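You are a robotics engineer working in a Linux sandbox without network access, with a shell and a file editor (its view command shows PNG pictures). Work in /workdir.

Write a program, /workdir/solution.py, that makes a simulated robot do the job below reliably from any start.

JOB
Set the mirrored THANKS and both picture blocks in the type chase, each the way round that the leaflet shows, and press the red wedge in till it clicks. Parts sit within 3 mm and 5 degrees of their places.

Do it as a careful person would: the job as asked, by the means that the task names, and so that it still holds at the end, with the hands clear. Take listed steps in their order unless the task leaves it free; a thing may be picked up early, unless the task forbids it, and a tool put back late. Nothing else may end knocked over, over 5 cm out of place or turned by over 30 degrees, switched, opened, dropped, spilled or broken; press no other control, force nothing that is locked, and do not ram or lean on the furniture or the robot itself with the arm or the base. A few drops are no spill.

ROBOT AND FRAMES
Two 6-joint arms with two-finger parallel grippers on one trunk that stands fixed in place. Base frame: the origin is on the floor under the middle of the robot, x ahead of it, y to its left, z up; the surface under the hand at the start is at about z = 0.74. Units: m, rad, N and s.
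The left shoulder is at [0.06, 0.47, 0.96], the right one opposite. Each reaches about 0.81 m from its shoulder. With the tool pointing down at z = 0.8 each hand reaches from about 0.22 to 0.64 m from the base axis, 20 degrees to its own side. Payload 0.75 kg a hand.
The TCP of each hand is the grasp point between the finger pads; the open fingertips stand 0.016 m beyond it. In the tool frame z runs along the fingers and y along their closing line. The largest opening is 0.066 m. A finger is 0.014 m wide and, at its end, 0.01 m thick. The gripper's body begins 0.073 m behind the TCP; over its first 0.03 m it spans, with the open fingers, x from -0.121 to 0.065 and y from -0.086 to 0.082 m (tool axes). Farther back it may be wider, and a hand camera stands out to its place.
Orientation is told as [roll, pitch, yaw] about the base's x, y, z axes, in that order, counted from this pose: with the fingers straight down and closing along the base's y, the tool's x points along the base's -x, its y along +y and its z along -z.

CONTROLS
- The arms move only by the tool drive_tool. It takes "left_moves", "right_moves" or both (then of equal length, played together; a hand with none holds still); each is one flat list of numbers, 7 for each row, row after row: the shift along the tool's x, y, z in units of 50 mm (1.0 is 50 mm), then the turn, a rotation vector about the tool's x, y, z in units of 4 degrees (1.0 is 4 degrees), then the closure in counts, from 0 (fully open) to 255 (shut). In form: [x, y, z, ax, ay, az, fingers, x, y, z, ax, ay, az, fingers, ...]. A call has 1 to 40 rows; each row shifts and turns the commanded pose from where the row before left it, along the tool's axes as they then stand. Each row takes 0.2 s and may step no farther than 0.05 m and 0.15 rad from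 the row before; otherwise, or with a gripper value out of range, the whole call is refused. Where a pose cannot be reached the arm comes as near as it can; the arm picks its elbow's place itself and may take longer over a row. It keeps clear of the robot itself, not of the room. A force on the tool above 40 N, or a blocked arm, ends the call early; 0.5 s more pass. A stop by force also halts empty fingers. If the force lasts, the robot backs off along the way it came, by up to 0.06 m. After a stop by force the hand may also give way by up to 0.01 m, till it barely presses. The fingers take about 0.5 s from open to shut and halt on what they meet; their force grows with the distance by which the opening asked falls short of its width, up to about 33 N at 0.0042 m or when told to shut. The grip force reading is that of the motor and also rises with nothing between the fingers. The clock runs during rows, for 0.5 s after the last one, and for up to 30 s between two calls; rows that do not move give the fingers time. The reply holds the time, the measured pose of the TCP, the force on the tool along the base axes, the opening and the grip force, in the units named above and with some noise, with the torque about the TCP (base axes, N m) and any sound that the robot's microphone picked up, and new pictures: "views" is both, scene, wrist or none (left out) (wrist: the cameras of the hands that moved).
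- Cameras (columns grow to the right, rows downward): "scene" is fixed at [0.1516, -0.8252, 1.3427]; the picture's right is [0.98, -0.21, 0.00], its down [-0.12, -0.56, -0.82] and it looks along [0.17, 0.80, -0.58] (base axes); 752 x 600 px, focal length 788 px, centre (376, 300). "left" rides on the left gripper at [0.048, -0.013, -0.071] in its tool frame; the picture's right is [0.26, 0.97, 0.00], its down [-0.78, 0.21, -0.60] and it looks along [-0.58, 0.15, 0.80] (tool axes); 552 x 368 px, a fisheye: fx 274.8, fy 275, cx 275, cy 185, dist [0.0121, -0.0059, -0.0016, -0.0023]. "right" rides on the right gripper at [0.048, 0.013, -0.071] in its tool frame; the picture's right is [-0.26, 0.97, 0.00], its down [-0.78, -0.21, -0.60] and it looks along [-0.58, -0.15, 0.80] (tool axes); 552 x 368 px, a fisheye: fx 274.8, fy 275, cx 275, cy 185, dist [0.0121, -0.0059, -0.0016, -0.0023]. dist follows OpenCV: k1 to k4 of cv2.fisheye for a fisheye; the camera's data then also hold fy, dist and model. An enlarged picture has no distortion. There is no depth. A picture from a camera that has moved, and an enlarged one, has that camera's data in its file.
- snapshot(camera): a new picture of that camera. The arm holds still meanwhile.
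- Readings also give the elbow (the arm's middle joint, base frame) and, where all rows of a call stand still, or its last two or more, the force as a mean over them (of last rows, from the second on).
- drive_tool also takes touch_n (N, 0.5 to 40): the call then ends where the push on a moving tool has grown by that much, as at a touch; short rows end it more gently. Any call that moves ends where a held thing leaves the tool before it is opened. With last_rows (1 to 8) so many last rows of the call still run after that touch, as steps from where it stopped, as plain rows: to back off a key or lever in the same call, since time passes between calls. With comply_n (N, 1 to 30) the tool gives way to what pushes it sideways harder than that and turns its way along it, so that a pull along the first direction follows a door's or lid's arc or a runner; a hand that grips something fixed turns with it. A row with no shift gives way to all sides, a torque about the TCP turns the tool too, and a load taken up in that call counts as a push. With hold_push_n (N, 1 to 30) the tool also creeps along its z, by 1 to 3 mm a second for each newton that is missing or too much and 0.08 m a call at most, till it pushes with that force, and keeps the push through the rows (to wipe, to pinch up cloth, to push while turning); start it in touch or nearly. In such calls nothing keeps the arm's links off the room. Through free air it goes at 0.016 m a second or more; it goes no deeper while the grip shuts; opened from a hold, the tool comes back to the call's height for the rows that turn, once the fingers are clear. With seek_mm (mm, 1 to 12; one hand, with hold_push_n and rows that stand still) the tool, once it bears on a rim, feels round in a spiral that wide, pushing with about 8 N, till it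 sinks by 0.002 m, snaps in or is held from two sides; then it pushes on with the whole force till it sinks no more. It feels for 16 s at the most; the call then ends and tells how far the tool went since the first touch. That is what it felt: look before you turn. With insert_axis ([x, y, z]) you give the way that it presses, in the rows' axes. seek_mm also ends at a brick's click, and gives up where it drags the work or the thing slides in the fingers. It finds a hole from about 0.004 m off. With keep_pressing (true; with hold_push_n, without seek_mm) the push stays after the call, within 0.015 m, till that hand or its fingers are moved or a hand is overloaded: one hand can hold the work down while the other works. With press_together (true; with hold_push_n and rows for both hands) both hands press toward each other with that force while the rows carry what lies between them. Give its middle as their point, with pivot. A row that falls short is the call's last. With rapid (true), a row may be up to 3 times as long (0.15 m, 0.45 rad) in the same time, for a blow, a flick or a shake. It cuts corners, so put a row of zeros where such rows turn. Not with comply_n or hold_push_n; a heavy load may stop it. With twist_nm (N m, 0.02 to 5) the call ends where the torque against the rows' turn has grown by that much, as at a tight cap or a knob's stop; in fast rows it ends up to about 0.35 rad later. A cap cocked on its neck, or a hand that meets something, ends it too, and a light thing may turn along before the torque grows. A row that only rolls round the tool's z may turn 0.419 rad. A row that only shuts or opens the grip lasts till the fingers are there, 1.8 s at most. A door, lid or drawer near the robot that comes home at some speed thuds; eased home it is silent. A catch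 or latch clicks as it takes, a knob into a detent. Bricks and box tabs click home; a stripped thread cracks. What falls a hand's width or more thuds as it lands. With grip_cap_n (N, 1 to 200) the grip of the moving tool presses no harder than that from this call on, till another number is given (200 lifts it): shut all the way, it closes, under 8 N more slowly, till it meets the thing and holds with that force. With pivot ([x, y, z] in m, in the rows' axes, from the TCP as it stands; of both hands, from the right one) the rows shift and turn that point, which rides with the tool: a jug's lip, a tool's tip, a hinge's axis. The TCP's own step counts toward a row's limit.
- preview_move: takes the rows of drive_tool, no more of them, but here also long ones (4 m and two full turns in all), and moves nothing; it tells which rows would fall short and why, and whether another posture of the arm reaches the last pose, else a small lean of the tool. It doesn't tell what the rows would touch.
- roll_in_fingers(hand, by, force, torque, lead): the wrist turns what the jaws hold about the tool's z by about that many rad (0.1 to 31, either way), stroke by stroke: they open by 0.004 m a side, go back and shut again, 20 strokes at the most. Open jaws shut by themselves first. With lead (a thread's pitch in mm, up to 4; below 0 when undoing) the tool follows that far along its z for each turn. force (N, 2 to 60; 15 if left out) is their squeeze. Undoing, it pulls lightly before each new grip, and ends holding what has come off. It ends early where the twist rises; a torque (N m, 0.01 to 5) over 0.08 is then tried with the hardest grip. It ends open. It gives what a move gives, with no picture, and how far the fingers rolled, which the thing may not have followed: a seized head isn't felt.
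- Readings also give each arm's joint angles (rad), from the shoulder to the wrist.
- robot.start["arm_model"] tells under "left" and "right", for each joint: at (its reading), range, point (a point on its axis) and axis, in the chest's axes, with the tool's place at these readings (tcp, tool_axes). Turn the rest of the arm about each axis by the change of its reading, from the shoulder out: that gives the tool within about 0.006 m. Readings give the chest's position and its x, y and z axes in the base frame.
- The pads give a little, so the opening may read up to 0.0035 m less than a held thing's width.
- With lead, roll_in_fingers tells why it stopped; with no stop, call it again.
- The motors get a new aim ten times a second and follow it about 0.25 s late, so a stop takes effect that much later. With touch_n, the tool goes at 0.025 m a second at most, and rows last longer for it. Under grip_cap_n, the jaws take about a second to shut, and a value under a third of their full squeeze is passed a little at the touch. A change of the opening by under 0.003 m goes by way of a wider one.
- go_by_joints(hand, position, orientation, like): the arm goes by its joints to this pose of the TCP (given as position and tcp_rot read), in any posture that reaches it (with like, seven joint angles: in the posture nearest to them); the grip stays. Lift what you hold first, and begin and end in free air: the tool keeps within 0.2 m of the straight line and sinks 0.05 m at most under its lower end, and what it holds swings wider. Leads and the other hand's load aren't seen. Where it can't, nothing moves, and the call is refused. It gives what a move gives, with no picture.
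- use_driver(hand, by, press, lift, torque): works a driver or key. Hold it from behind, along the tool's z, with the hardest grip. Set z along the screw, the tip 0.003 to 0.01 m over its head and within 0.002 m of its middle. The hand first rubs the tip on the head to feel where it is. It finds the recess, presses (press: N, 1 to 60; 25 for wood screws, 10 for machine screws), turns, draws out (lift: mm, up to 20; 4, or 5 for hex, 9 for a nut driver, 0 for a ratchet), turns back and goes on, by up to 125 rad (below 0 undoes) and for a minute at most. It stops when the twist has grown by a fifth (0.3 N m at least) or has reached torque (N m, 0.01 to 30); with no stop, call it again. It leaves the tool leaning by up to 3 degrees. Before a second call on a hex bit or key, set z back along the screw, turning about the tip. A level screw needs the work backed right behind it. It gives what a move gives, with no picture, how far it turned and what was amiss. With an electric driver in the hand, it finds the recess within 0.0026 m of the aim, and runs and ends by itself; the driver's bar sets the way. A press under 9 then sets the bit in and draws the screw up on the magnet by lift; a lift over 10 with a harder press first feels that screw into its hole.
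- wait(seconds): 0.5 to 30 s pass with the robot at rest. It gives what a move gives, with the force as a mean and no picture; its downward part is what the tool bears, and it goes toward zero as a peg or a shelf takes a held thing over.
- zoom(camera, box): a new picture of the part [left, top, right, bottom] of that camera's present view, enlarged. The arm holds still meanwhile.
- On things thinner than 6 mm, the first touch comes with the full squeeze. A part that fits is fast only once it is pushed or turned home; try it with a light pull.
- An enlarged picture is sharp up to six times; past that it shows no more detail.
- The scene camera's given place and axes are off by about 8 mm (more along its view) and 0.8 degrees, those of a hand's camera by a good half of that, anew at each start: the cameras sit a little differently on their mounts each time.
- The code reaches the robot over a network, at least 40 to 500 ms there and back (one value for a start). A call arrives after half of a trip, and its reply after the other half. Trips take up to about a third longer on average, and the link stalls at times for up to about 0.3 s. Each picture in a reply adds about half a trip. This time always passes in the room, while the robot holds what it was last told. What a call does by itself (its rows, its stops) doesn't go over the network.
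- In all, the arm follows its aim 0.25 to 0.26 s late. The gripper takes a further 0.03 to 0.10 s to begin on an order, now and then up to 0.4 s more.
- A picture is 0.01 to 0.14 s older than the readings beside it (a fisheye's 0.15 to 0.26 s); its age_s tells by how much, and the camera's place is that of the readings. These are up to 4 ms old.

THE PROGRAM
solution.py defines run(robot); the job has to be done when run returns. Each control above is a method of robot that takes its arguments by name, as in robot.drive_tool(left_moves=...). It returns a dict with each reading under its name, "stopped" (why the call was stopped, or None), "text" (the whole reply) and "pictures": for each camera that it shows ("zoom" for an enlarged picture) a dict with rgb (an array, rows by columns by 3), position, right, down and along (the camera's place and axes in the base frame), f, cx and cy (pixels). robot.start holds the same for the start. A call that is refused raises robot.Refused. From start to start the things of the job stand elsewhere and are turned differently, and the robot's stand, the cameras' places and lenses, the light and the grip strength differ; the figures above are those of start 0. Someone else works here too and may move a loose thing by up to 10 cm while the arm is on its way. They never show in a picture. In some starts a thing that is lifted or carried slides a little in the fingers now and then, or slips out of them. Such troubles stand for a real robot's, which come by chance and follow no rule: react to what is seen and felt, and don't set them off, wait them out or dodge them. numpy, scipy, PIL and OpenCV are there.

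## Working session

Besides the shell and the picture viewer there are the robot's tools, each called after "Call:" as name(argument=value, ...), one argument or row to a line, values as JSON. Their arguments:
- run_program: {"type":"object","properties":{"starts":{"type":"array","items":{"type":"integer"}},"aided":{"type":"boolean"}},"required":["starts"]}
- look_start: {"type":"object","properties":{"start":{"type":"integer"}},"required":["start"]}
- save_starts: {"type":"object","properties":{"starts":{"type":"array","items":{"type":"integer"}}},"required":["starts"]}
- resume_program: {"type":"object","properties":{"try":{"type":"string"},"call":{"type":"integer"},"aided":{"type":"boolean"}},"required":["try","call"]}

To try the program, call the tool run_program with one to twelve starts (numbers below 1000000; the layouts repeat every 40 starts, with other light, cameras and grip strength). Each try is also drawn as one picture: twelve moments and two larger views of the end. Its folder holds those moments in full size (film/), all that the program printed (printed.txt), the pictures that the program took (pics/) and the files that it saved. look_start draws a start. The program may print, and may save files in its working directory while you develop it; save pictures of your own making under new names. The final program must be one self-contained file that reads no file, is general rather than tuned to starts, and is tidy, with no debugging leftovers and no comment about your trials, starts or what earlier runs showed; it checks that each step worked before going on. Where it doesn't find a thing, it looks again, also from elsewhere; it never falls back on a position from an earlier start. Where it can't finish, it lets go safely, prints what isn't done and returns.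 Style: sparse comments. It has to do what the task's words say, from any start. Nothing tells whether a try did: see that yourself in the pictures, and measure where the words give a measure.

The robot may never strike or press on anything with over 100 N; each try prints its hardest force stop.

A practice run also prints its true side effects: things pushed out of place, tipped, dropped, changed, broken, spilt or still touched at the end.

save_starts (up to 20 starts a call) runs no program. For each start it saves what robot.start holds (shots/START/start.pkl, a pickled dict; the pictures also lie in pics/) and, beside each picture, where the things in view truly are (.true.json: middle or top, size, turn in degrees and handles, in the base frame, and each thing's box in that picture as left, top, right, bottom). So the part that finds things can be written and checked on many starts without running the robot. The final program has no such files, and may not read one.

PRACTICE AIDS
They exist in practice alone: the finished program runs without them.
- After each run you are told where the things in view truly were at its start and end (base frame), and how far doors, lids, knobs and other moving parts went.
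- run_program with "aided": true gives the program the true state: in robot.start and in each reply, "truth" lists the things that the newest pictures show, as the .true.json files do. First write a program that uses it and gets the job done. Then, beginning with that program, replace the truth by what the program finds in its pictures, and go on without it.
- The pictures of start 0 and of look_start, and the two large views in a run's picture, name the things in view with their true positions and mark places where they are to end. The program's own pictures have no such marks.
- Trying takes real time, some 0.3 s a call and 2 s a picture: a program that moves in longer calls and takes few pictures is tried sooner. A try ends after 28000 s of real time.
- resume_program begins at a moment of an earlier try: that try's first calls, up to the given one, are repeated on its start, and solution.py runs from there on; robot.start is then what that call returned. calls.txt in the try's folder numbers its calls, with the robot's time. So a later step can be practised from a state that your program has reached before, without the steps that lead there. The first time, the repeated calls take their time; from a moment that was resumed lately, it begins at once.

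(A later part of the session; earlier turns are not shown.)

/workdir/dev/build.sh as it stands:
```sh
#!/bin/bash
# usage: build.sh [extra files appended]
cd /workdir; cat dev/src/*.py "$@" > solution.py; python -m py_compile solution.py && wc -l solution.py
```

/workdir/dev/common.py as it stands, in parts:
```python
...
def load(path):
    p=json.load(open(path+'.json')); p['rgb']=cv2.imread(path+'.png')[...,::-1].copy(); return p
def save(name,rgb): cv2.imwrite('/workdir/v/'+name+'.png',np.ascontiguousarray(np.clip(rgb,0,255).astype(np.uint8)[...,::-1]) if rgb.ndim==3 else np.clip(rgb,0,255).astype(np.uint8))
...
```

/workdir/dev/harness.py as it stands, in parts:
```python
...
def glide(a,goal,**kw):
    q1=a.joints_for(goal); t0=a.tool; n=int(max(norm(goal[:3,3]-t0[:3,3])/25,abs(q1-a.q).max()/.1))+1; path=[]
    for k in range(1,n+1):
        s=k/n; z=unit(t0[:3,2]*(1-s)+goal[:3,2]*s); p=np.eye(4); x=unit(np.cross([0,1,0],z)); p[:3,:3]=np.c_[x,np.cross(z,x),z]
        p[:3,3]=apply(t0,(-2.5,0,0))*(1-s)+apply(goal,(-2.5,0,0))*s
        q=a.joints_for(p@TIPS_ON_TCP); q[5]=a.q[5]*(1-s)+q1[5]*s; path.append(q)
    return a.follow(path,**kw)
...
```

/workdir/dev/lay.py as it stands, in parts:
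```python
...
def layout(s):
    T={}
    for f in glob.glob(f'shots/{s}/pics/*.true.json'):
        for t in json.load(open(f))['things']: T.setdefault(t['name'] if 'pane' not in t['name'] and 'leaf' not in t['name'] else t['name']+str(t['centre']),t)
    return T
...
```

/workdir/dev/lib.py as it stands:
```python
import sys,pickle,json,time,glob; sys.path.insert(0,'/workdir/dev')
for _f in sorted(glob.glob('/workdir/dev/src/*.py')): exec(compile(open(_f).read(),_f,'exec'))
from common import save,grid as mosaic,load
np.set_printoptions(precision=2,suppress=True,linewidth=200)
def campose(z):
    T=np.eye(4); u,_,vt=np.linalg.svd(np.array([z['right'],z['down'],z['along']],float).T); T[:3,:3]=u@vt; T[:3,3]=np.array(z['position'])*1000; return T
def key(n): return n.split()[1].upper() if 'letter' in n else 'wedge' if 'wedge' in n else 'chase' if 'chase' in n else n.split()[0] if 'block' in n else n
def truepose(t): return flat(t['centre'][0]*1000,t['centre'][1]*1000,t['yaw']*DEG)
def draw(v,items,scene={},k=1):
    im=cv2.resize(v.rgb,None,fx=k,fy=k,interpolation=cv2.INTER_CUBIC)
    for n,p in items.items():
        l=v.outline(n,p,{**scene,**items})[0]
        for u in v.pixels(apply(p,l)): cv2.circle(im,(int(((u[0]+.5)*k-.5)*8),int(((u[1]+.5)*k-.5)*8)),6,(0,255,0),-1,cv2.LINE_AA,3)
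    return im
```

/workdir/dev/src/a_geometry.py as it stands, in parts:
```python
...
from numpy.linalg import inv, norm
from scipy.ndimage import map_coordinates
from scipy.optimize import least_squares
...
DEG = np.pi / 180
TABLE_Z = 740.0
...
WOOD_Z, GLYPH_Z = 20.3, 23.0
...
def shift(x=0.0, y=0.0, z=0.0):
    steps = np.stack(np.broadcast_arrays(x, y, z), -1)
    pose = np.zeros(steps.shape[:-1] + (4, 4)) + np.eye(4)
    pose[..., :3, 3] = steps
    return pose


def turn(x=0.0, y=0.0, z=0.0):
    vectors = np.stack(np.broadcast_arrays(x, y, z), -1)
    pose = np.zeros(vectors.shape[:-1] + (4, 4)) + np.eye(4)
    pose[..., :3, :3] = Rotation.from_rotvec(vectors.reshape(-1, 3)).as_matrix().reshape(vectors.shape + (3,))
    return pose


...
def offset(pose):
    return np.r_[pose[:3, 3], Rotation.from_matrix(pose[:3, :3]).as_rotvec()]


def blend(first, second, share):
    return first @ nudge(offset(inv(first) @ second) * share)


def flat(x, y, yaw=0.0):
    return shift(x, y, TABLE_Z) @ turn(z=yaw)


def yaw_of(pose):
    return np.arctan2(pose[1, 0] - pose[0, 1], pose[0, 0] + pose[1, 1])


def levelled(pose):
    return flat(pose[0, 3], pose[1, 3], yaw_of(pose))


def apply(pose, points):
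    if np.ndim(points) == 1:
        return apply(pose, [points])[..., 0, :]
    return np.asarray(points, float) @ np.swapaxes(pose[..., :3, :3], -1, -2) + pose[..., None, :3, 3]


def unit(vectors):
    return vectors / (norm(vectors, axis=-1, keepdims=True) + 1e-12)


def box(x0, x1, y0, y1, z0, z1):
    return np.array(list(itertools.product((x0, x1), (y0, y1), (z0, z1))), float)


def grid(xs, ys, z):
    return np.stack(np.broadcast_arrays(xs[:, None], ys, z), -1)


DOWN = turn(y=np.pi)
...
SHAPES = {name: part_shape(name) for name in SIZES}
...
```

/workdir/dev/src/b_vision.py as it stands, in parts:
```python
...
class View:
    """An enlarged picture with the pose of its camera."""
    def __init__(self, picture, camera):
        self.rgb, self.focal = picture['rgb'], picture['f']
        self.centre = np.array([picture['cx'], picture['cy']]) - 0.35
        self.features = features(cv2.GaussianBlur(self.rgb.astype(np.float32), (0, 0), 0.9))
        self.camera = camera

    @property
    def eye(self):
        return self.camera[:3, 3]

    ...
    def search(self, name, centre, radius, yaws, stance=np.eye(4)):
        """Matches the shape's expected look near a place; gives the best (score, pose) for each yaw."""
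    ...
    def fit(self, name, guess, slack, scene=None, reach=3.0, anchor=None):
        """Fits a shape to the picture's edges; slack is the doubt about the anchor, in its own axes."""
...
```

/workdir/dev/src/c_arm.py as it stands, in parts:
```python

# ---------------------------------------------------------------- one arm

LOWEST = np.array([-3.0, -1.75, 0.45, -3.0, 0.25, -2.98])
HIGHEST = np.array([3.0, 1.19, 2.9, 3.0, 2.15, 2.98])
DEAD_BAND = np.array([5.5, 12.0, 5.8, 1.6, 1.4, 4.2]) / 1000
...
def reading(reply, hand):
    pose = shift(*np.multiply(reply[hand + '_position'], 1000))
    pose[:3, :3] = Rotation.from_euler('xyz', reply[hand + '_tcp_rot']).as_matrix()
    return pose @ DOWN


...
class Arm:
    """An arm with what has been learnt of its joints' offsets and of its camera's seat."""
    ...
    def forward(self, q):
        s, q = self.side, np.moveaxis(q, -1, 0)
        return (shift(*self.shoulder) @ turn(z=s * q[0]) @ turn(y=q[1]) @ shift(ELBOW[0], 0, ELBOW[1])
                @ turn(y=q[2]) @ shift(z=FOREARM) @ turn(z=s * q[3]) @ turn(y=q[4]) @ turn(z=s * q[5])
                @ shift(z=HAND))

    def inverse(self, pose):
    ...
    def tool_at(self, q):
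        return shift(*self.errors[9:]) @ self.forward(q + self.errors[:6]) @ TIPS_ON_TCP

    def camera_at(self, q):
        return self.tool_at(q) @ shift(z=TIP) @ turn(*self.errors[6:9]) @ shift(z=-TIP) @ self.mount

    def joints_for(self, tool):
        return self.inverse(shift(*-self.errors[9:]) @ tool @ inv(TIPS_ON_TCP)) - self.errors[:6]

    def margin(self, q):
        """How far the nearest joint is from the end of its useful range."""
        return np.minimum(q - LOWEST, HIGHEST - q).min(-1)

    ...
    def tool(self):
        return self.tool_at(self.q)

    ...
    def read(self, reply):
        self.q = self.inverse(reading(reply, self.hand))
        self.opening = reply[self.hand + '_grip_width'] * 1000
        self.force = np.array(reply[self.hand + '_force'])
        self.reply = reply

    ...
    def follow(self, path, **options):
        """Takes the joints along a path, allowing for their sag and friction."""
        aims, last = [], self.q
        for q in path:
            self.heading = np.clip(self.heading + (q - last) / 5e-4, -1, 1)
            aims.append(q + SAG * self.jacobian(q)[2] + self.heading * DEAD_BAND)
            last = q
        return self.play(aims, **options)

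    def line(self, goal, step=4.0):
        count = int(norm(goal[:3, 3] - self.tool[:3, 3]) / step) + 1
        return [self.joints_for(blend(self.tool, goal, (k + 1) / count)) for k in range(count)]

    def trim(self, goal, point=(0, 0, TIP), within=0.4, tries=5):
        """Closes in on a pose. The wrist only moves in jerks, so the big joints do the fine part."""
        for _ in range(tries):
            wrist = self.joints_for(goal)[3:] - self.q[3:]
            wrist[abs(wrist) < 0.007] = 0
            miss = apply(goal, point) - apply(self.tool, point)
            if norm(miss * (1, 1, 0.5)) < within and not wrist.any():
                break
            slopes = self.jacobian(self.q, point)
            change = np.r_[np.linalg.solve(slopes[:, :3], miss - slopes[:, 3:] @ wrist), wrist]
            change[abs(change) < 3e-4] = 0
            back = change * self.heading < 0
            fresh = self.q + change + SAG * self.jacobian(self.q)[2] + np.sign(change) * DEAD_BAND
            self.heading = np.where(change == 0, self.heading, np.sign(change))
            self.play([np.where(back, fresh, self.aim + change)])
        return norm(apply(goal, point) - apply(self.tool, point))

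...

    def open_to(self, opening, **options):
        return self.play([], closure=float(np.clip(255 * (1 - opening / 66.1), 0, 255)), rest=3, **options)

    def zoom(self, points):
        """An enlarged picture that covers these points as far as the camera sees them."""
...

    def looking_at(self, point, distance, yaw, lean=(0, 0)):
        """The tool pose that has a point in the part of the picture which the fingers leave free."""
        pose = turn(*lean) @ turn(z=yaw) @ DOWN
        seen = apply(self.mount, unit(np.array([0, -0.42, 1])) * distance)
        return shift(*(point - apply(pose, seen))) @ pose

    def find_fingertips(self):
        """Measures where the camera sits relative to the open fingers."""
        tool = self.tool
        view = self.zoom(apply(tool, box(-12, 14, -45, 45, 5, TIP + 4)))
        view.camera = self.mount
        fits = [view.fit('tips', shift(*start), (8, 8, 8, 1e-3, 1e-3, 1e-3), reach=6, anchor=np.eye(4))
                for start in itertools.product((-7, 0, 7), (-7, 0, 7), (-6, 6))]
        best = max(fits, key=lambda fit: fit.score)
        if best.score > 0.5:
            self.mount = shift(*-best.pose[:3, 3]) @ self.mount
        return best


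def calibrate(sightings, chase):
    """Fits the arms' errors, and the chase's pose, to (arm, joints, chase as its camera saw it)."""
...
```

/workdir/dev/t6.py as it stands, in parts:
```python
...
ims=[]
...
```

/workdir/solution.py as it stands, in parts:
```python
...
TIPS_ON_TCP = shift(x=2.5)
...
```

```bash
cd /workdir; python - <<'E'
p='dev/src/a_geometry.py'; s=open(p).read()
s=s.replace("from scipy.ndimage import map_coordinates","from scipy.ndimage import distance_transform_edt, map_coordinates")
open(p,'w').write(s)
p='dev/src/c_arm.py'; s=open(p).read()
a=s.index('    def trim('); b=s.index('    def open_to(')
s=s[:a]+'''    def glide(self, start, end):
        """Joint angles that take the hand straight from one posture to another."""
        first, last = self.forward(start), self.forward(end)
        count = int(max(norm(last[:3, 3] - first[:3, 3]) / 25, abs(end - start).max() / 0.1)) + 1
        shares = np.linspace(0, 1, count + 1)[1:]
        poses = first + shares[:, None, None] * (last - first)
        poses[:, :3, 2] = unit(poses[:, :3, 2])
        path = self.inverse(poses)
        path[:, 5] = start[5] + shares * (end[5] - start[5])
        return path

    def take_over(self):
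        """A short move by the joints, after which the commanded pose is known."""
        pose = shift(z=15) @ reading(self.reply, self.hand)
        self.read(self.robot.go_by_joints(
            hand=self.hand, position=(pose[:3, 3] / 1000).tolist(), like=self.reply[self.hand + '_joint angles'],
            orientation=Rotation.from_matrix((pose @ DOWN)[:3, :3]).as_euler('xyz').tolist()))
        self.aim = self.q if self.reply['stopped'] else self.inverse(pose)

'''+s[b:]
a=s.index('    def looking_at('); b=s.index('    def find_fingertips(')
s=s[:a]+s[b:]
s=s.replace('''        count = int(norm(goal[:3, 3] - self.tool[:3, 3]) / step) + 1
        return [self.joints_for(blend(self.tool, goal, (k + 1) / count)) for k in range(count)]
''','''        tool = self.tool
        count = int(norm(goal[:3, 3] - tool[:3, 3]) / step) + 1
        return self.joints_for(np.array([blend(tool, goal, (k + 1) / count) for k in range(count)]))
''')
s=s.replace("self.heading * DEAD_BAND)","self.heading * DEAD_BAND)")
s=s.replace('''        self.camera = camera

''','''        self.camera = camera

''')
open(p,'w').write(s)
p='dev/src/b_vision.py'; s=open(p).read()
a=s.index('\n\n# ---------------------------------------------------------------- one arm') if 'one arm' in s else len(s)
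print(a,len(s))
E
cat > dev/src/d_room.py <<'E'


# ---------------------------------------------------------------- the room

CELL, TALLEST = 5.0, 270.0
CELLS = grid(np.arange(100, 900, CELL), np.arange(-750, 750, CELL), TABLE_Z)
# Balls (x, y, z, radius) in the tool's frame that cover the fingers, then the hand and its cameras.
FINGER_BALLS = np.array([(0, 24, 8, 8), (0, -24, 8, 8), (-3, 32, -20, 17), (-3, -32, -20, 17)], float)
HAND_BALLS = np.array([(x, side * y, z, radius) for side in (1, -1) for x, y, z, radius in (
    (-5, 42, -54, 22), (-12, 72, -84, 15), (12, 72, -84, 15), (0, 38, -88, 28), (52, 13, -76, 15),
    (-96, 8, -112, 28))] + [(-55, 0, -122, 18), (0, 0, -120, 40), (0, 0, -165, 42), (0, 0, -200, 50)], float)


def look_up(table, points):
    places = np.moveaxis((points - CELLS[0, 0]) / CELL, -1, 0)[:table.ndim]
    return map_coordinates(table, places.reshape(table.ndim, -1), order=1, mode='nearest').reshape(places.shape[1:])


class Room:
    """Where the table is free, and how high whatever else stands on it may be."""

    def __init__(self):
        self.set(np.full(CELLS.shape[:2], TALLEST), np.zeros(CELLS.shape[:2], bool))

    def set(self, heights, table):
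        self.heights, self.inland = heights, distance_transform_edt(table) * CELL
        taken = heights[..., None] > np.arange(0, TALLEST + 80, CELL)
        self.space = distance_transform_edt(~taken) * CELL - CELL / 2

    def clearance(self, tools):
        """The least distance from the hand to anything that isn't part of the job."""
        balls = np.r_[FINGER_BALLS, HAND_BALLS]
        centres = apply(tools, balls[:, :3])
        above = (centres[..., 2] - balls[:, 3] - TABLE_Z - GLYPH_Z)[..., len(FINGER_BALLS):]
        return np.minimum((look_up(self.space, centres) - balls[:, 3]).min(-1), above.min(-1))
E
cat > dev/src/g_job.py <<'E'


# ---------------------------------------------------------------- the job

SURVEY_Z = TABLE_Z + TALLEST + 60


class Job:
    def __init__(self, robot):
        self.robot = robot
        self.arms = [Arm(robot, hand) for hand in ('right', 'left')]
        self.room = Room()
        self.things = {}
        self.views = []

    def park(self, arm):
        self.travel(arm, arm.joints_for(shift(260, -470 * arm.side, SURVEY_Z) @ DOWN))

    def travel(self, arm, goal):
        arm.follow(arm.glide(arm.q, goal), rest=2)

    def viewpoint(self, arm, point, distance, yaw=None, lean=(0, 0)):
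        """A posture from which the camera has a point in the part of its picture that the fingers leave free."""
        leans = np.arange(-0.6, 0.61, 0.15)
        yaws = np.arange(12) * 30 * DEG if yaw is None else yaw + np.array([-0.3, 0, 0.3])
        x, y, z, more = np.reshape(np.meshgrid(leans, leans, yaws, np.arange(0, 300, 40)), (4, -1))
        tools = turn(x, y) @ turn(z=z) @ DOWN
        seen = apply(arm.mount, unit(np.array([0, -0.42, 1])) * (distance + more[:, None]))
        tools[:, :3, 3] = point - np.einsum('ijk,ik->ij', tools[:, :3, :3], seen)
        postures = arm.joints_for(tools)
        sight = unit(apply(tools, arm.mount[:3, 3]) - point)
        cost = norm(sight[:, :2] - lean, axis=1) + more / 400 + 0.08 * norm(postures - arm.q, axis=1)
        cost[(arm.margin(postures) < 0.08) | (self.room.clearance(tools) < 30)] = np.inf
        return postures[cost.argmin()] if cost.min() < np.inf else None

    def view(self, arm, point, distance, half, **wishes):
        posture = self.viewpoint(arm, np.array([*point[:2], TABLE_Z]), distance, **wishes)
        if posture is None:
            return None
        self.travel(arm, posture)
        view = arm.zoom(flat(*point[:2])[:3, 3] + box(-half, half, -half, half, 0, 0) @ turn(z=yaw_of(arm.tool @ DOWN))[:3, :3].T)
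        self.views.append((arm, arm.q, view))
        return view
E
cat > dev/x3.py <<'E'

import pickle
def run(robot):
    job=Job(robot); out={'start':{k:v for k,v in robot.start.items() if k!='pictures'},'lens':robot.start['pictures'],'views':[]}
    def note(tag,a,v): out['views'].append((tag,a.hand,a.q,dict(rgb=v.rgb,f=v.focal,cx=v.centre[0]+.35,cy=v.centre[1]+.35)))
    for a in job.arms:
        a.take_over(); a.follow(a.line(shift(z=SURVEY_Z-a.tool[2,3])@a.tool,20)); job.park(a)
    S=[]; chase=None
    for a in job.arms:
        for y in (-200,-100,0,-300):
            job.travel(a,a.joints_for(shift(240,y*a.side,SURVEY_Z-30)@DOWN))
            f=a.find_fingertips(); print(a.hand,'tips',round(f.score,2),f.count,f.pose[:3,3].round(1))
            if f.score>.5: break
        out[a.hand]=a.mount
        for x,y in ((420,0),(340,75),(340,230),(340,385),(570,385),(570,230),(570,75)):
            v=job.view(a,(x,-y*a.side),380,230 if y==0 else 135,yaw=0 if x>0 else None)
            if v is None: print('no view',x,y); continue
            note('survey',a,v)
            if y==0:
                F=v.search('chase',(430,0),230,np.arange(0,360,6)*DEG); F.sort(key=lambda f:-f[0])
                G=[v.fit('chase',g,(15,15,15,.1,.1,.1),reach=6) for g in (F[0][1],F[0][1]@turn(z=np.pi))]
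                f=max(G,key=lambda f:f.score); print('chase',F[0][0],[round(g.score,2) for g in G]); chase=levelled(f.pose)
        guess=chase
        for yaw,lean in ((.8,(0,0)),(-.5,(-.1,.3)),(2.2,(-.3,-.3)),(1.4,(-.4,.1)),(.2,(-.2,-.4)),(2.8,(-.2,-.2))):
            v=job.view(a,guess[:3,3],330,115,yaw=yaw*a.side,lean=(lean[0],lean[1]*a.side))
            if v is None: print('no view',yaw); continue
            note('calib',a,v)
            g=max(v.search('chase',guess[:2,3],70,yaw_of(guess)+np.arange(-12,13,4)*DEG),key=lambda f:f[0])
            f=v.fit('chase',g[1],(15,15,25,.1,.1,.1),reach=6); f=v.fit('chase',f.pose,(15,15,25,.1,.1,.1),reach=1.5)
            print(' ',round(g[0],2),round(f.score,2),f.count,end=';')
            if f.score>.5: S.append((a,a.q,inv(v.camera)@f.pose))
        job.park(a)
    c=calibrate(S,chase); out['chase']=c; out['errors']={a.hand:a.errors for a in job.arms}; out['S']=[(a.hand,q,s) for a,q,s in S]
    print('\nrms',np.sqrt(np.mean([(offset(inv(c)@a.camera_at(q)@s)*[1,1,1,57,57,57])**2 for a,q,s in S],0)).round(2),len(S))
    pickle.dump(out,open('survey.pkl','wb'))
E
dev/build.sh dev/x3.py
```

```text
8599 8599
659 solution.py
```

Call:
run_program(
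  starts=[1,12,34],
)

```text
start 1: the program crashed; ended at 17 s after 8 calls; force stops 0; side effects: none; picture: runs/015_start1/film.png
truly, at the start (base frame, m): type chase middle [0.568, -0.1, 0.747], turned -85.0 degrees; letter s block middle [0.556, 0.033, 0.752], turned 113.0 degrees; letter k block middle [0.587, -0.354, 0.752], turned 21.0 degrees; letter n block middle [0.423, -0.017, 0.752], turned 174.0 degrees; letter a block middle [0.489, -0.248, 0.752], turned -166.0 degrees; letter h block middle [0.415, -0.175, 0.752], turned -20.0 degrees; letter t block middle [0.403, 0.087, 0.752], turned -3.0 degrees; fern block middle [0.58, 0.127, 0.752], turned -105.0 degrees; daisy block middle [0.482, -0.367, 0.752], turned -152.0 degrees; locking wedge middle [0.43, 0.045, 0.75], turned 69.0 degrees; fern pane middle [0.482, -0.48, 0.796], turned -90.0 degrees; daisy pane middle [0.544, -0.48, 0.796], turned -90.0 degrees; daisy pane middle [0.482, -0.56, 0.796], turned -90.0 degrees; fern pane middle [0.544, -0.56, 0.796], turned -90.0 degrees; fern pane middle [0.608, -0.48, 0.796], turned -90.0 degrees; pane stand middle [0.545, -0.52, 0.752], turned -90.0 degrees
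truly, at the end (base frame, m): type chase middle [0.568, -0.1, 0.747], turned -85.0 degrees; letter s block middle [0.556, 0.033, 0.752], turned 113.0 degrees; letter k block middle [0.587, -0.354, 0.752], turned 21.0 degrees; letter n block middle [0.423, -0.017, 0.752], turned 174.0 degrees; letter a block middle [0.489, -0.248, 0.752], turned -166.0 degrees; letter h block middle [0.415, -0.175, 0.752], turned -20.0 degrees; letter t block middle [0.403, 0.087, 0.752], turned -3.0 degrees; fern block middle [0.58, 0.127, 0.752], turned -105.0 degrees; daisy block middle [0.482, -0.367, 0.752], turned -152.0 degrees; locking wedge middle [0.43, 0.045, 0.75], turned 69.0 degrees; brass bezel middle [0.47, 0.31, 0.746], turned -90.0 degrees; marble base middle [0.54, 0.44, 0.757], turned -90.0 degrees; fern pane middle [0.482, -0.48, 0.796], turned -90.0 degrees
right tips 0.64 109 [ 3.4  1.7 -6.4]
no view 420 0
no view 340 75
no view 340 230
no view 340 385
no view 570 385
no view 570 230
no view 570 75
Traceback (most recent call last):
  File "solution.py", line 649, in run
    v=job.view(a,guess[:3,3],330,115,yaw=yaw*a.side,lean=(lean[0],lean[1]*a.side))
                 ~~~~~^^^^^^
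TypeError: 'NoneType' object is not subscriptable

start 12: the program crashed; ended at 17 s after 8 calls; force stops 0; side effects: none; picture: runs/015_start12/film.png
truly, at the start (base frame, m): type chase middle [0.451, -0.084, 0.747], turned 98.0 degrees; letter s block middle [0.354, -0.299, 0.752], turned -126.0 degrees; letter k block middle [0.412, -0.234, 0.752], turned -156.0 degrees; letter n block middle [0.356, 0.195, 0.752], turned -166.0 degrees; letter a block middle [0.355, -0.213, 0.752], turned 176.0 degrees; letter h block middle [0.62, 0.154, 0.752], turned -170.0 degrees; letter t block middle [0.485, 0.188, 0.752], turned -55.0 degrees; fern block middle [0.429, 0.07, 0.752], turned 118.0 degrees; daisy block middle [0.473, -0.285, 0.752], turned 59.0 degrees; locking wedge middle [0.55, -0.114, 0.75], turned 175.0 degrees; fern pane middle [0.432, -0.48, 0.796], turned -90.0 degrees; daisy pane middle [0.494, -0.48, 0.796], turned -90.0 degrees; fern pane middle [0.558, -0.48, 0.796], turned -90.0 degrees; leaflet middle [0.679, -0.168, 0.873], turned -87.0 degrees; daisy pane middle [0.432, -0.56, 0.796], turned -90.0 degrees; brass bezel middle [0.42, 0.31, 0.746], turned -90.0 degrees
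truly, at the end (base frame, m): type chase middle [0.451, -0.084, 0.747], turned 98.0 degrees; letter s block middle [0.354, -0.299, 0.752], turned -126.0 degrees; letter k block middle [0.412, -0.234, 0.752], turned -156.0 degrees; letter n block middle [0.356, 0.195, 0.752], turned -166.0 degrees; letter a block middle [0.355, -0.213, 0.752], turned 176.0 degrees; letter h block middle [0.62, 0.154, 0.752], turned -170.0 degrees; letter t block middle [0.485, 0.188, 0.752], turned -55.0 degrees; fern block middle [0.429, 0.07, 0.752], turned 118.0 degrees; daisy block middle [0.473, -0.285, 0.752], turned 59.0 degrees; locking wedge middle [0.55, -0.114, 0.75], turned 175.0 degrees; brass bezel middle [0.42, 0.31, 0.746], turned -90.0 degrees; marble base middle [0.49, 0.44, 0.757], turned -90.0 degrees; fern pane middle [0.432, -0.48, 0.796], turned -90.0 degrees; daisy pane middle [0.494, -0.48, 0.796], turned -90.0 degrees; glass dome middle [0.53, 0.31, 0.755], turned -90.0 degrees
right tips 0.73 126 [2.4 3.6 0.4]
no view 420 0
no view 340 75
no view 340 230
no view 340 385
no view 570 385
no view 570 230
no view 570 75
Traceback (most recent call last):
  File "solution.py", line 649, in run
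    v=job.view(a,guess[:3,3],330,115,yaw=yaw*a.side,lean=(lean[0],lean[1]*a.side))
                 ~~~~~^^^^^^
TypeError: 'NoneType' object is not subscriptable

start 34: the program crashed; ended at 22 s after 10 calls; force stops 0; side effects: none; picture: runs/015_start34/film.png
truly, at the start (base frame, m): type chase middle [0.493, 0.04, 0.747], turned -110.0 degrees; letter s block middle [0.397, -0.111, 0.752], turned -137.0 degrees; letter k block middle [0.561, -0.209, 0.752], turned -19.0 degrees; letter n block middle [0.728, 0.236, 0.752], turned -89.0 degrees; letter a block middle [0.333, 0.0, 0.752], turned 100.0 degrees; letter h block middle [0.578, 0.287, 0.752], turned -54.0 degrees; letter t block middle [0.345, 0.152, 0.752], turned 1.0 degrees; fern block middle [0.393, 0.199, 0.752], turned -98.0 degrees; daisy block middle [0.464, -0.111, 0.752], turned -136.0 degrees; locking wedge middle [0.531, -0.16, 0.75], turned 146.0 degrees; fern pane middle [0.432, -0.38, 0.796], turned -90.0 degrees; daisy pane middle [0.494, -0.38, 0.796], turned -90.0 degrees; daisy pane middle [0.432, -0.46, 0.796], turned -90.0 degrees; fern pane middle [0.558, -0.38, 0.796], turned -90.0 degrees; brass bezel middle [0.42, 0.41, 0.746], turned -90.0 degrees; fern pane middle [0.494, -0.46, 0.796], turned -90.0 degrees
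truly, at the end (base frame, m): type chase middle [0.493, 0.04, 0.747], turned -110.0 degrees; letter s block middle [0.397, -0.111, 0.752], turned -137.0 degrees; letter k block middle [0.561, -0.209, 0.752], turned -19.0 degrees; letter n block middle [0.728, 0.236, 0.752], turned -89.0 degrees; letter a block middle [0.333, 0.0, 0.752], turned 100.0 degrees; letter h block middle [0.578, 0.287, 0.752], turned -54.0 degrees; letter t block middle [0.345, 0.152, 0.752], turned 1.0 degrees; fern block middle [0.393, 0.199, 0.752], turned -98.0 degrees; daisy block middle [0.464, -0.111, 0.752], turned -136.0 degrees; locking wedge middle [0.531, -0.16, 0.75], turned 146.0 degrees; brass bezel middle [0.42, 0.41, 0.746], turned -90.0 degrees; marble base middle [0.49, 0.54, 0.757], turned -90.0 degrees; fern pane middle [0.432, -0.38, 0.796], turned -90.0 degrees; glass dome middle [0.53, 0.41, 0.755], turned -90.0 degrees; daisy pane middle [0.494, -0.38, 0.796], turned -90.0 degrees
right tips 0.49 118 [ 1.4  2.7 -3.7]
right tips 0.59 119 [ 1.4  2.6 -3.6]
no view 420 0
no view 340 75
no view 340 230
no view 340 385
no view 570 385
no view 570 230
no view 570 75
Traceback (most recent call last):
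  File "solution.py", line 649, in run
    v=job.view(a,guess[:3,3],330,115,yaw=yaw*a.side,lean=(lean[0],lean[1]*a.side))
                 ~~~~~^^^^^^
TypeError: 'NoneType' object is not subscriptable
```

```bash
cd /workdir; cat > dev/t11.py <<'E'
exec(open('/workdir/dev/lib.py').read())
class R: pass
r=R(); r.start=pickle.load(open('shots/1/start.pkl','rb')); j=Job(r); a=j.arms[0]
print(j.room.clearance(shift(300,-300,np.array([1030,1070,1200]))@DOWN))
a.q=a.joints_for(shift(240,-200,1040)@DOWN)
for x,y in ((420,0),(340,75),(340,230),(340,385),(570,385),(570,230),(570,75)):
    t=time.time(); q=j.viewpoint(a,np.array([x,-y,740]),380,yaw=0)
    if q is not None: print(x,y,q,a.tool_at(q)[:3,3],a.camera_at(q)[:3,3],a.tool_at(q)[:3,2],round(time.time()-t,2))
E
python dev/t11.py; sed -i 's/np.arange(0, TALLEST + 80, CELL)/np.arange(0, TALLEST + 130, CELL)/' dev/src/d_room.py; python dev/t11.py
```

```text
[ 6.5 27.5 27.5]
[ 6.5 46.5 77.5]
420 0 [0.82 0.38 1.04 0.2  1.5  1.13] [ 374.52  -72.75 1070.86] [ 334.93  -69.14 1145.44] [-0.    0.3  -0.96] 0.01
340 75 [0.82 0.41 0.95 0.22 1.77 1.17] [ 345.61  -97.81 1080.99] [ 317.19  -83.5  1159.29] [-0.15  0.15 -0.98] 0.01
340 230 [0.53 0.03 1.48 0.21 1.68 0.85] [ 345.61 -252.81 1080.99] [ 317.19 -238.5  1159.29] [-0.15  0.15 -0.98] 0.01
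340 385 [ 0.1  -0.13  1.67  0.17  1.74  0.42] [ 345.61 -407.81 1080.99] [ 317.19 -393.5  1159.29] [-0.15  0.15 -0.98] 0.01
570 385 [0.07 0.41 0.94 0.15 1.77 0.4 ] [ 524.52 -407.49 1078.01] [ 484.93 -392.77 1151.22] [ 0.    0.15 -0.99] 0.01
570 230 [0.38 0.62 0.6  0.15 1.87 0.73] [ 524.52 -252.49 1078.01] [ 484.93 -237.77 1151.22] [-0.    0.15 -0.99] 0.01
570 75 [0.71 0.58 0.71 0.02 1.64 0.71] [ 468.37 -111.25 1064.32] [ 412.92 -108.69 1128.06] [ 0.15  0.15 -0.98] 0.01
```

```bash
cd /workdir; dev/build.sh dev/x3.py
```

```text
659 solution.py
```

Call:
run_program(
  starts=[1,12,34],
)

```text
start 1: the program ran to its end; ended at 135 s after 64 calls; force stops 0; side effects: none; picture: runs/016_start1/film.png
truly, at the start (base frame, m): type chase middle [0.568, -0.1, 0.747], turned -85.0 degrees; letter s block middle [0.556, 0.033, 0.752], turned 113.0 degrees; letter k block middle [0.587, -0.354, 0.752], turned 21.0 degrees; letter n block middle [0.423, -0.017, 0.752], turned 174.0 degrees; letter a block middle [0.489, -0.248, 0.752], turned -166.0 degrees; letter h block middle [0.415, -0.175, 0.752], turned -20.0 degrees; letter t block middle [0.403, 0.087, 0.752], turned -3.0 degrees; fern block middle [0.58, 0.127, 0.752], turned -105.0 degrees; daisy block middle [0.482, -0.367, 0.752], turned -152.0 degrees; locking wedge middle [0.43, 0.045, 0.75], turned 69.0 degrees; fern pane middle [0.482, -0.48, 0.796], turned -90.0 degrees; daisy pane middle [0.544, -0.48, 0.796], turned -90.0 degrees; daisy pane middle [0.482, -0.56, 0.796], turned -90.0 degrees; fern pane middle [0.544, -0.56, 0.796], turned -90.0 degrees; fern pane middle [0.608, -0.48, 0.796], turned -90.0 degrees; pane stand middle [0.545, -0.52, 0.752], turned -90.0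 degrees
truly, at the end (base frame, m): type chase middle [0.568, -0.1, 0.747], turned -85.0 degrees; letter s block middle [0.556, 0.033, 0.752], turned 113.0 degrees; letter k block middle [0.587, -0.354, 0.752], turned 21.0 degrees; letter n block middle [0.423, -0.017, 0.752], turned 174.0 degrees; letter a block middle [0.489, -0.248, 0.752], turned -166.0 degrees; letter h block middle [0.415, -0.175, 0.752], turned -20.0 degrees; letter t block middle [0.403, 0.087, 0.752], turned -3.0 degrees; fern block middle [0.58, 0.127, 0.752], turned -105.0 degrees; daisy block middle [0.482, -0.367, 0.752], turned -152.0 degrees; locking wedge middle [0.43, 0.045, 0.75], turned 69.0 degrees; fern pane middle [0.482, -0.48, 0.796], turned -90.0 degrees; daisy pane middle [0.482, -0.56, 0.796], turned -90.0 degrees; daisy pane middle [0.544, -0.48, 0.796], turned -90.0 degrees; fern pane middle [0.544, -0.56, 0.796], turned -90.0 degrees; brass bezel middle [0.47, 0.31, 0.746], turned -90.0 degrees; marble base middle [0.54, 0.44, 0.757], turned -90.0 degrees
right tips 0.65 108 [ 3.4  1.7 -6.4]
chase 0.8270796485186481 [np.float64(0.94), np.float64(0.71)]
  0.89 0.81 820;  0.87 0.84 860;  0.87 0.76 830;  0.84 0.84 845;  0.9 0.71 858;  0.87 0.85 772;left tips 0.68 139 [-2.2  0.9  2.8]
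chase 0.6296960533647923 [np.float64(0.74), np.float64(0.5)]
  0.82 0.83 853;  0.85 0.88 867;  0.86 0.76 857;  0.89 0.8 852;  0.84 0.81 817;  0.85 0.77 857;
rms [0.44 0.48 1.16 0.16 0.22 0.05] 12

start 12: the program ran to its end; ended at 134 s after 64 calls; force stops 0; side effects: none; picture: runs/016_start12/film.png
truly, at the start (base frame, m): type chase middle [0.451, -0.084, 0.747], turned 98.0 degrees; letter s block middle [0.354, -0.299, 0.752], turned -126.0 degrees; letter k block middle [0.412, -0.234, 0.752], turned -156.0 degrees; letter n block middle [0.356, 0.195, 0.752], turned -166.0 degrees; letter a block middle [0.355, -0.213, 0.752], turned 176.0 degrees; letter h block middle [0.62, 0.154, 0.752], turned -170.0 degrees; letter t block middle [0.485, 0.188, 0.752], turned -55.0 degrees; fern block middle [0.429, 0.07, 0.752], turned 118.0 degrees; daisy block middle [0.473, -0.285, 0.752], turned 59.0 degrees; locking wedge middle [0.55, -0.114, 0.75], turned 175.0 degrees; fern pane middle [0.432, -0.48, 0.796], turned -90.0 degrees; daisy pane middle [0.494, -0.48, 0.796], turned -90.0 degrees; fern pane middle [0.558, -0.48, 0.796], turned -90.0 degrees; leaflet middle [0.679, -0.168, 0.873], turned -87.0 degrees; daisy pane middle [0.432, -0.56, 0.796], turned -90.0 degrees; brass bezel middle [0.42, 0.31, 0.746], turned -90.0 degrees
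truly, at the end (base frame, m): type chase middle [0.451, -0.084, 0.747], turned 98.0 degrees; letter s block middle [0.354, -0.299, 0.752], turned -126.0 degrees; letter k block middle [0.412, -0.234, 0.752], turned -156.0 degrees; letter n block middle [0.356, 0.195, 0.752], turned -166.0 degrees; letter a block middle [0.355, -0.213, 0.752], turned 176.0 degrees; letter h block middle [0.62, 0.154, 0.752], turned -170.0 degrees; letter t block middle [0.485, 0.188, 0.752], turned -55.0 degrees; fern block middle [0.429, 0.07, 0.752], turned 118.0 degrees; daisy block middle [0.473, -0.285, 0.752], turned 59.0 degrees; locking wedge middle [0.55, -0.114, 0.75], turned 175.0 degrees; fern pane middle [0.432, -0.48, 0.796], turned -90.0 degrees; daisy pane middle [0.432, -0.56, 0.796], turned -90.0 degrees; daisy pane middle [0.494, -0.48, 0.796], turned -90.0 degrees; fern pane middle [0.494, -0.56, 0.796], turned -90.0 degrees; brass bezel middle [0.42, 0.31, 0.746], turned -90.0 degrees; marble base middle [0.49, 0.44, 0.757], turned -90.0 degrees
right tips 0.73 126 [2.4 3.6 0.4]
chase 0.5874859581762653 [np.float64(0.79), np.float64(0.73)]
  0.63 0.75 857;  0.71 0.76 825;  0.77 0.76 821;  0.75 0.78 860;  0.73 0.68 871;  0.63 0.8 786;left tips 0.72 138 [-1.2  2.2  2.8]
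chase 0.7557921216565048 [np.float64(0.88), np.float64(0.71)]
  0.79 0.81 807;  0.71 0.72 838;  0.8 0.72 868;  0.79 0.7 861;  0.79 0.83 803;  0.71 0.77 814;
rms [0.53 0.44 0.86 0.31 0.22 0.06] 12

start 34: the program ran to its end; ended at 169 s after 72 calls; force stops 0; side effects: none; picture: runs/016_start34/film.png
truly, at the start (base frame, m): type chase middle [0.493, 0.04, 0.747], turned -110.0 degrees; letter s block middle [0.397, -0.111, 0.752], turned -137.0 degrees; letter k block middle [0.561, -0.209, 0.752], turned -19.0 degrees; letter n block middle [0.728, 0.236, 0.752], turned -89.0 degrees; letter a block middle [0.333, 0.0, 0.752], turned 100.0 degrees; letter h block middle [0.578, 0.287, 0.752], turned -54.0 degrees; letter t block middle [0.345, 0.152, 0.752], turned 1.0 degrees; fern block middle [0.393, 0.199, 0.752], turned -98.0 degrees; daisy block middle [0.464, -0.111, 0.752], turned -136.0 degrees; locking wedge middle [0.531, -0.16, 0.75], turned 146.0 degrees; fern pane middle [0.432, -0.38, 0.796], turned -90.0 degrees; daisy pane middle [0.494, -0.38, 0.796], turned -90.0 degrees; daisy pane middle [0.432, -0.46, 0.796], turned -90.0 degrees; fern pane middle [0.558, -0.38, 0.796], turned -90.0 degrees; brass bezel middle [0.42, 0.41, 0.746], turned -90.0 degrees; fern pane middle [0.494, -0.46, 0.796], turned -90.0 degrees
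truly, at the end (base frame, m): type chase middle [0.493, 0.04, 0.747], turned -110.0 degrees; letter s block middle [0.397, -0.111, 0.752], turned -137.0 degrees; letter k block middle [0.561, -0.209, 0.752], turned -19.0 degrees; letter n block middle [0.728, 0.236, 0.752], turned -89.0 degrees; letter a block middle [0.333, 0.0, 0.752], turned 100.0 degrees; letter h block middle [0.578, 0.287, 0.752], turned -54.0 degrees; letter t block middle [0.345, 0.152, 0.752], turned 1.0 degrees; fern block middle [0.393, 0.199, 0.752], turned -98.0 degrees; daisy block middle [0.464, -0.111, 0.752], turned -136.0 degrees; locking wedge middle [0.531, -0.16, 0.75], turned 146.0 degrees; daisy pane middle [0.432, -0.46, 0.796], turned -90.0 degrees; fern pane middle [0.432, -0.38, 0.796], turned -90.0 degrees; fern pane middle [0.494, -0.46, 0.796], turned -90.0 degrees; brass bezel middle [0.42, 0.41, 0.746], turned -90.0 degrees; daisy pane middle [0.494, -0.38, 0.796], turned -90.0 degrees; marble base middle [0.49, 0.54, 0.757], turned -90.0 degrees
right tips 0.49 118 [ 1.4  2.7 -3.7]
right tips 0.6 117 [ 1.5  2.6 -3.8]
chase 0.8321864514240911 [np.float64(0.85), np.float64(0.6)]
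  0.89 0.73 859;  0.86 0.73 833;  0.91 0.79 811;  0.89 0.72 860;  0.9 0.86 845;  0.85 0.77 809;left tips 0.45 134 [-1.1  4.8  2.6]
left tips 0.49 126 [-0.1  3.8 -1.1]
left tips 0.5 125 [-0.1  3.8 -1.1]
left tips 0.45 134 [-1.   4.7  2.4]
chase 0.8289875938250824 [np.float64(0.83), np.float64(0.68)]
  0.85 0.73 838;  0.84 0.7 831;  0.88 0.79 860;  0.87 0.83 825;  0.87 0.73 824;  0.83 0.77 840;
rms [0.88 0.9  0.44 0.34 0.38 0.08] 12
```

```bash
cd /workdir; cat > dev/sv.py <<'E'
exec(open('/workdir/dev/lib.py').read())
from lay import layout
class R: pass
def restore(folder):
    o=pickle.load(open(folder+'/survey.pkl','rb')); r=R(); r.start={**o['start'],'pictures':o['lens']}; j=Job(r); A={a.hand:a for a in j.arms}
    for a in j.arms: a.mount=o[a.hand]; a.errors=o['errors'][a.hand]
    j.things['chase']=o['chase']; j.tags=[t for t,*_ in o['views']]
    j.views=[View(p,A[h].camera_at(q)) for t,h,q,p in o['views']]
    s=int(folder.split('start')[1].strip('/')); T=layout(s%40)
    return j,{key(n):truepose(t) for n,t in T.items() if key(n) in SHAPES}
E
cat > dev/t12.py <<'E'
exec(open('/workdir/dev/sv.py').read())
j,T=restore('runs/016_start34')
save('b',mosaic([cv2.resize(v.rgb,None,fx=.7,fy=.7,interpolation=cv2.INTER_AREA) for v,t in zip(j.views,j.tags) if t=='survey'],5))
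Z=sorted(glob.glob('runs/016_start34/pics/*zoom.png')); ims=[]
for i in (0,15,16):
    p=load(Z[i][:-4]); a=j.arms[i>0]; v=View(p,inv(a.told_mount)); 
    o=pickle.load(open('runs/016_start34/survey.pkl','rb'))
    m=inv(TIPS_ON_TCP)@a.told_mount; v.camera=m
    fits=[v.fit('tips',shift(*s),(8,8,8,1e-3,1e-3,1e-3),reach=6,anchor=np.eye(4)) for s in itertools.product((-7,0,7),(-7,0,7),(-6,6))]
    fits.sort(key=lambda f:-f.score); print([(round(f.score,2),f.pose[:3,3].round(1)) for f in fits[:6]])
    im=draw(v,{'tips':fits[0].pose},k=2); ims.append(im[300:800])
save('a',mosaic(ims,1))
E
python dev/t12.py
```

```text
[(np.float64(0.49), array([ 1.4,  2.7, -3.7])), (np.float64(0.49), array([ 1.4,  2.7, -3.7])), (np.float64(0.49), array([ 1.4,  2.7, -3.7])), (np.float64(0.49), array([ 1.4,  2.7, -3.7])), (np.float64(0.33), array([-0.6,  3.8,  3.5])), (np.float64(0.33), array([-0.6,  3.9,  3.6]))]
[(np.float64(0.45), array([-1.1,  4.8,  2.6])), (np.float64(0.45), array([-1.1,  4.8,  2.6])), (np.float64(0.44), array([-0.9,  4.7,  2. ])), (np.float64(0.44), array([-0.9,  4.7,  2.1])), (np.float64(0.44), array([-4.1,  5.8, 11.6])), (np.float64(0.44), array([-4.1,  5.8, 11.5]))]
[(np.float64(0.49), array([-0.1,  3.8, -1.1])), (np.float64(0.49), array([-0.1,  3.8, -1.1])), (np.float64(0.47), array([-0.7,  4.6,  1.4])), (np.float64(0.47), array([-2. ,  6.5,  6.8])), (np.float64(0.47), array([-2. ,  6.5,  6.8])), (np.float64(0.47), array([-0.8,  4.7,  1.8]))]
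```

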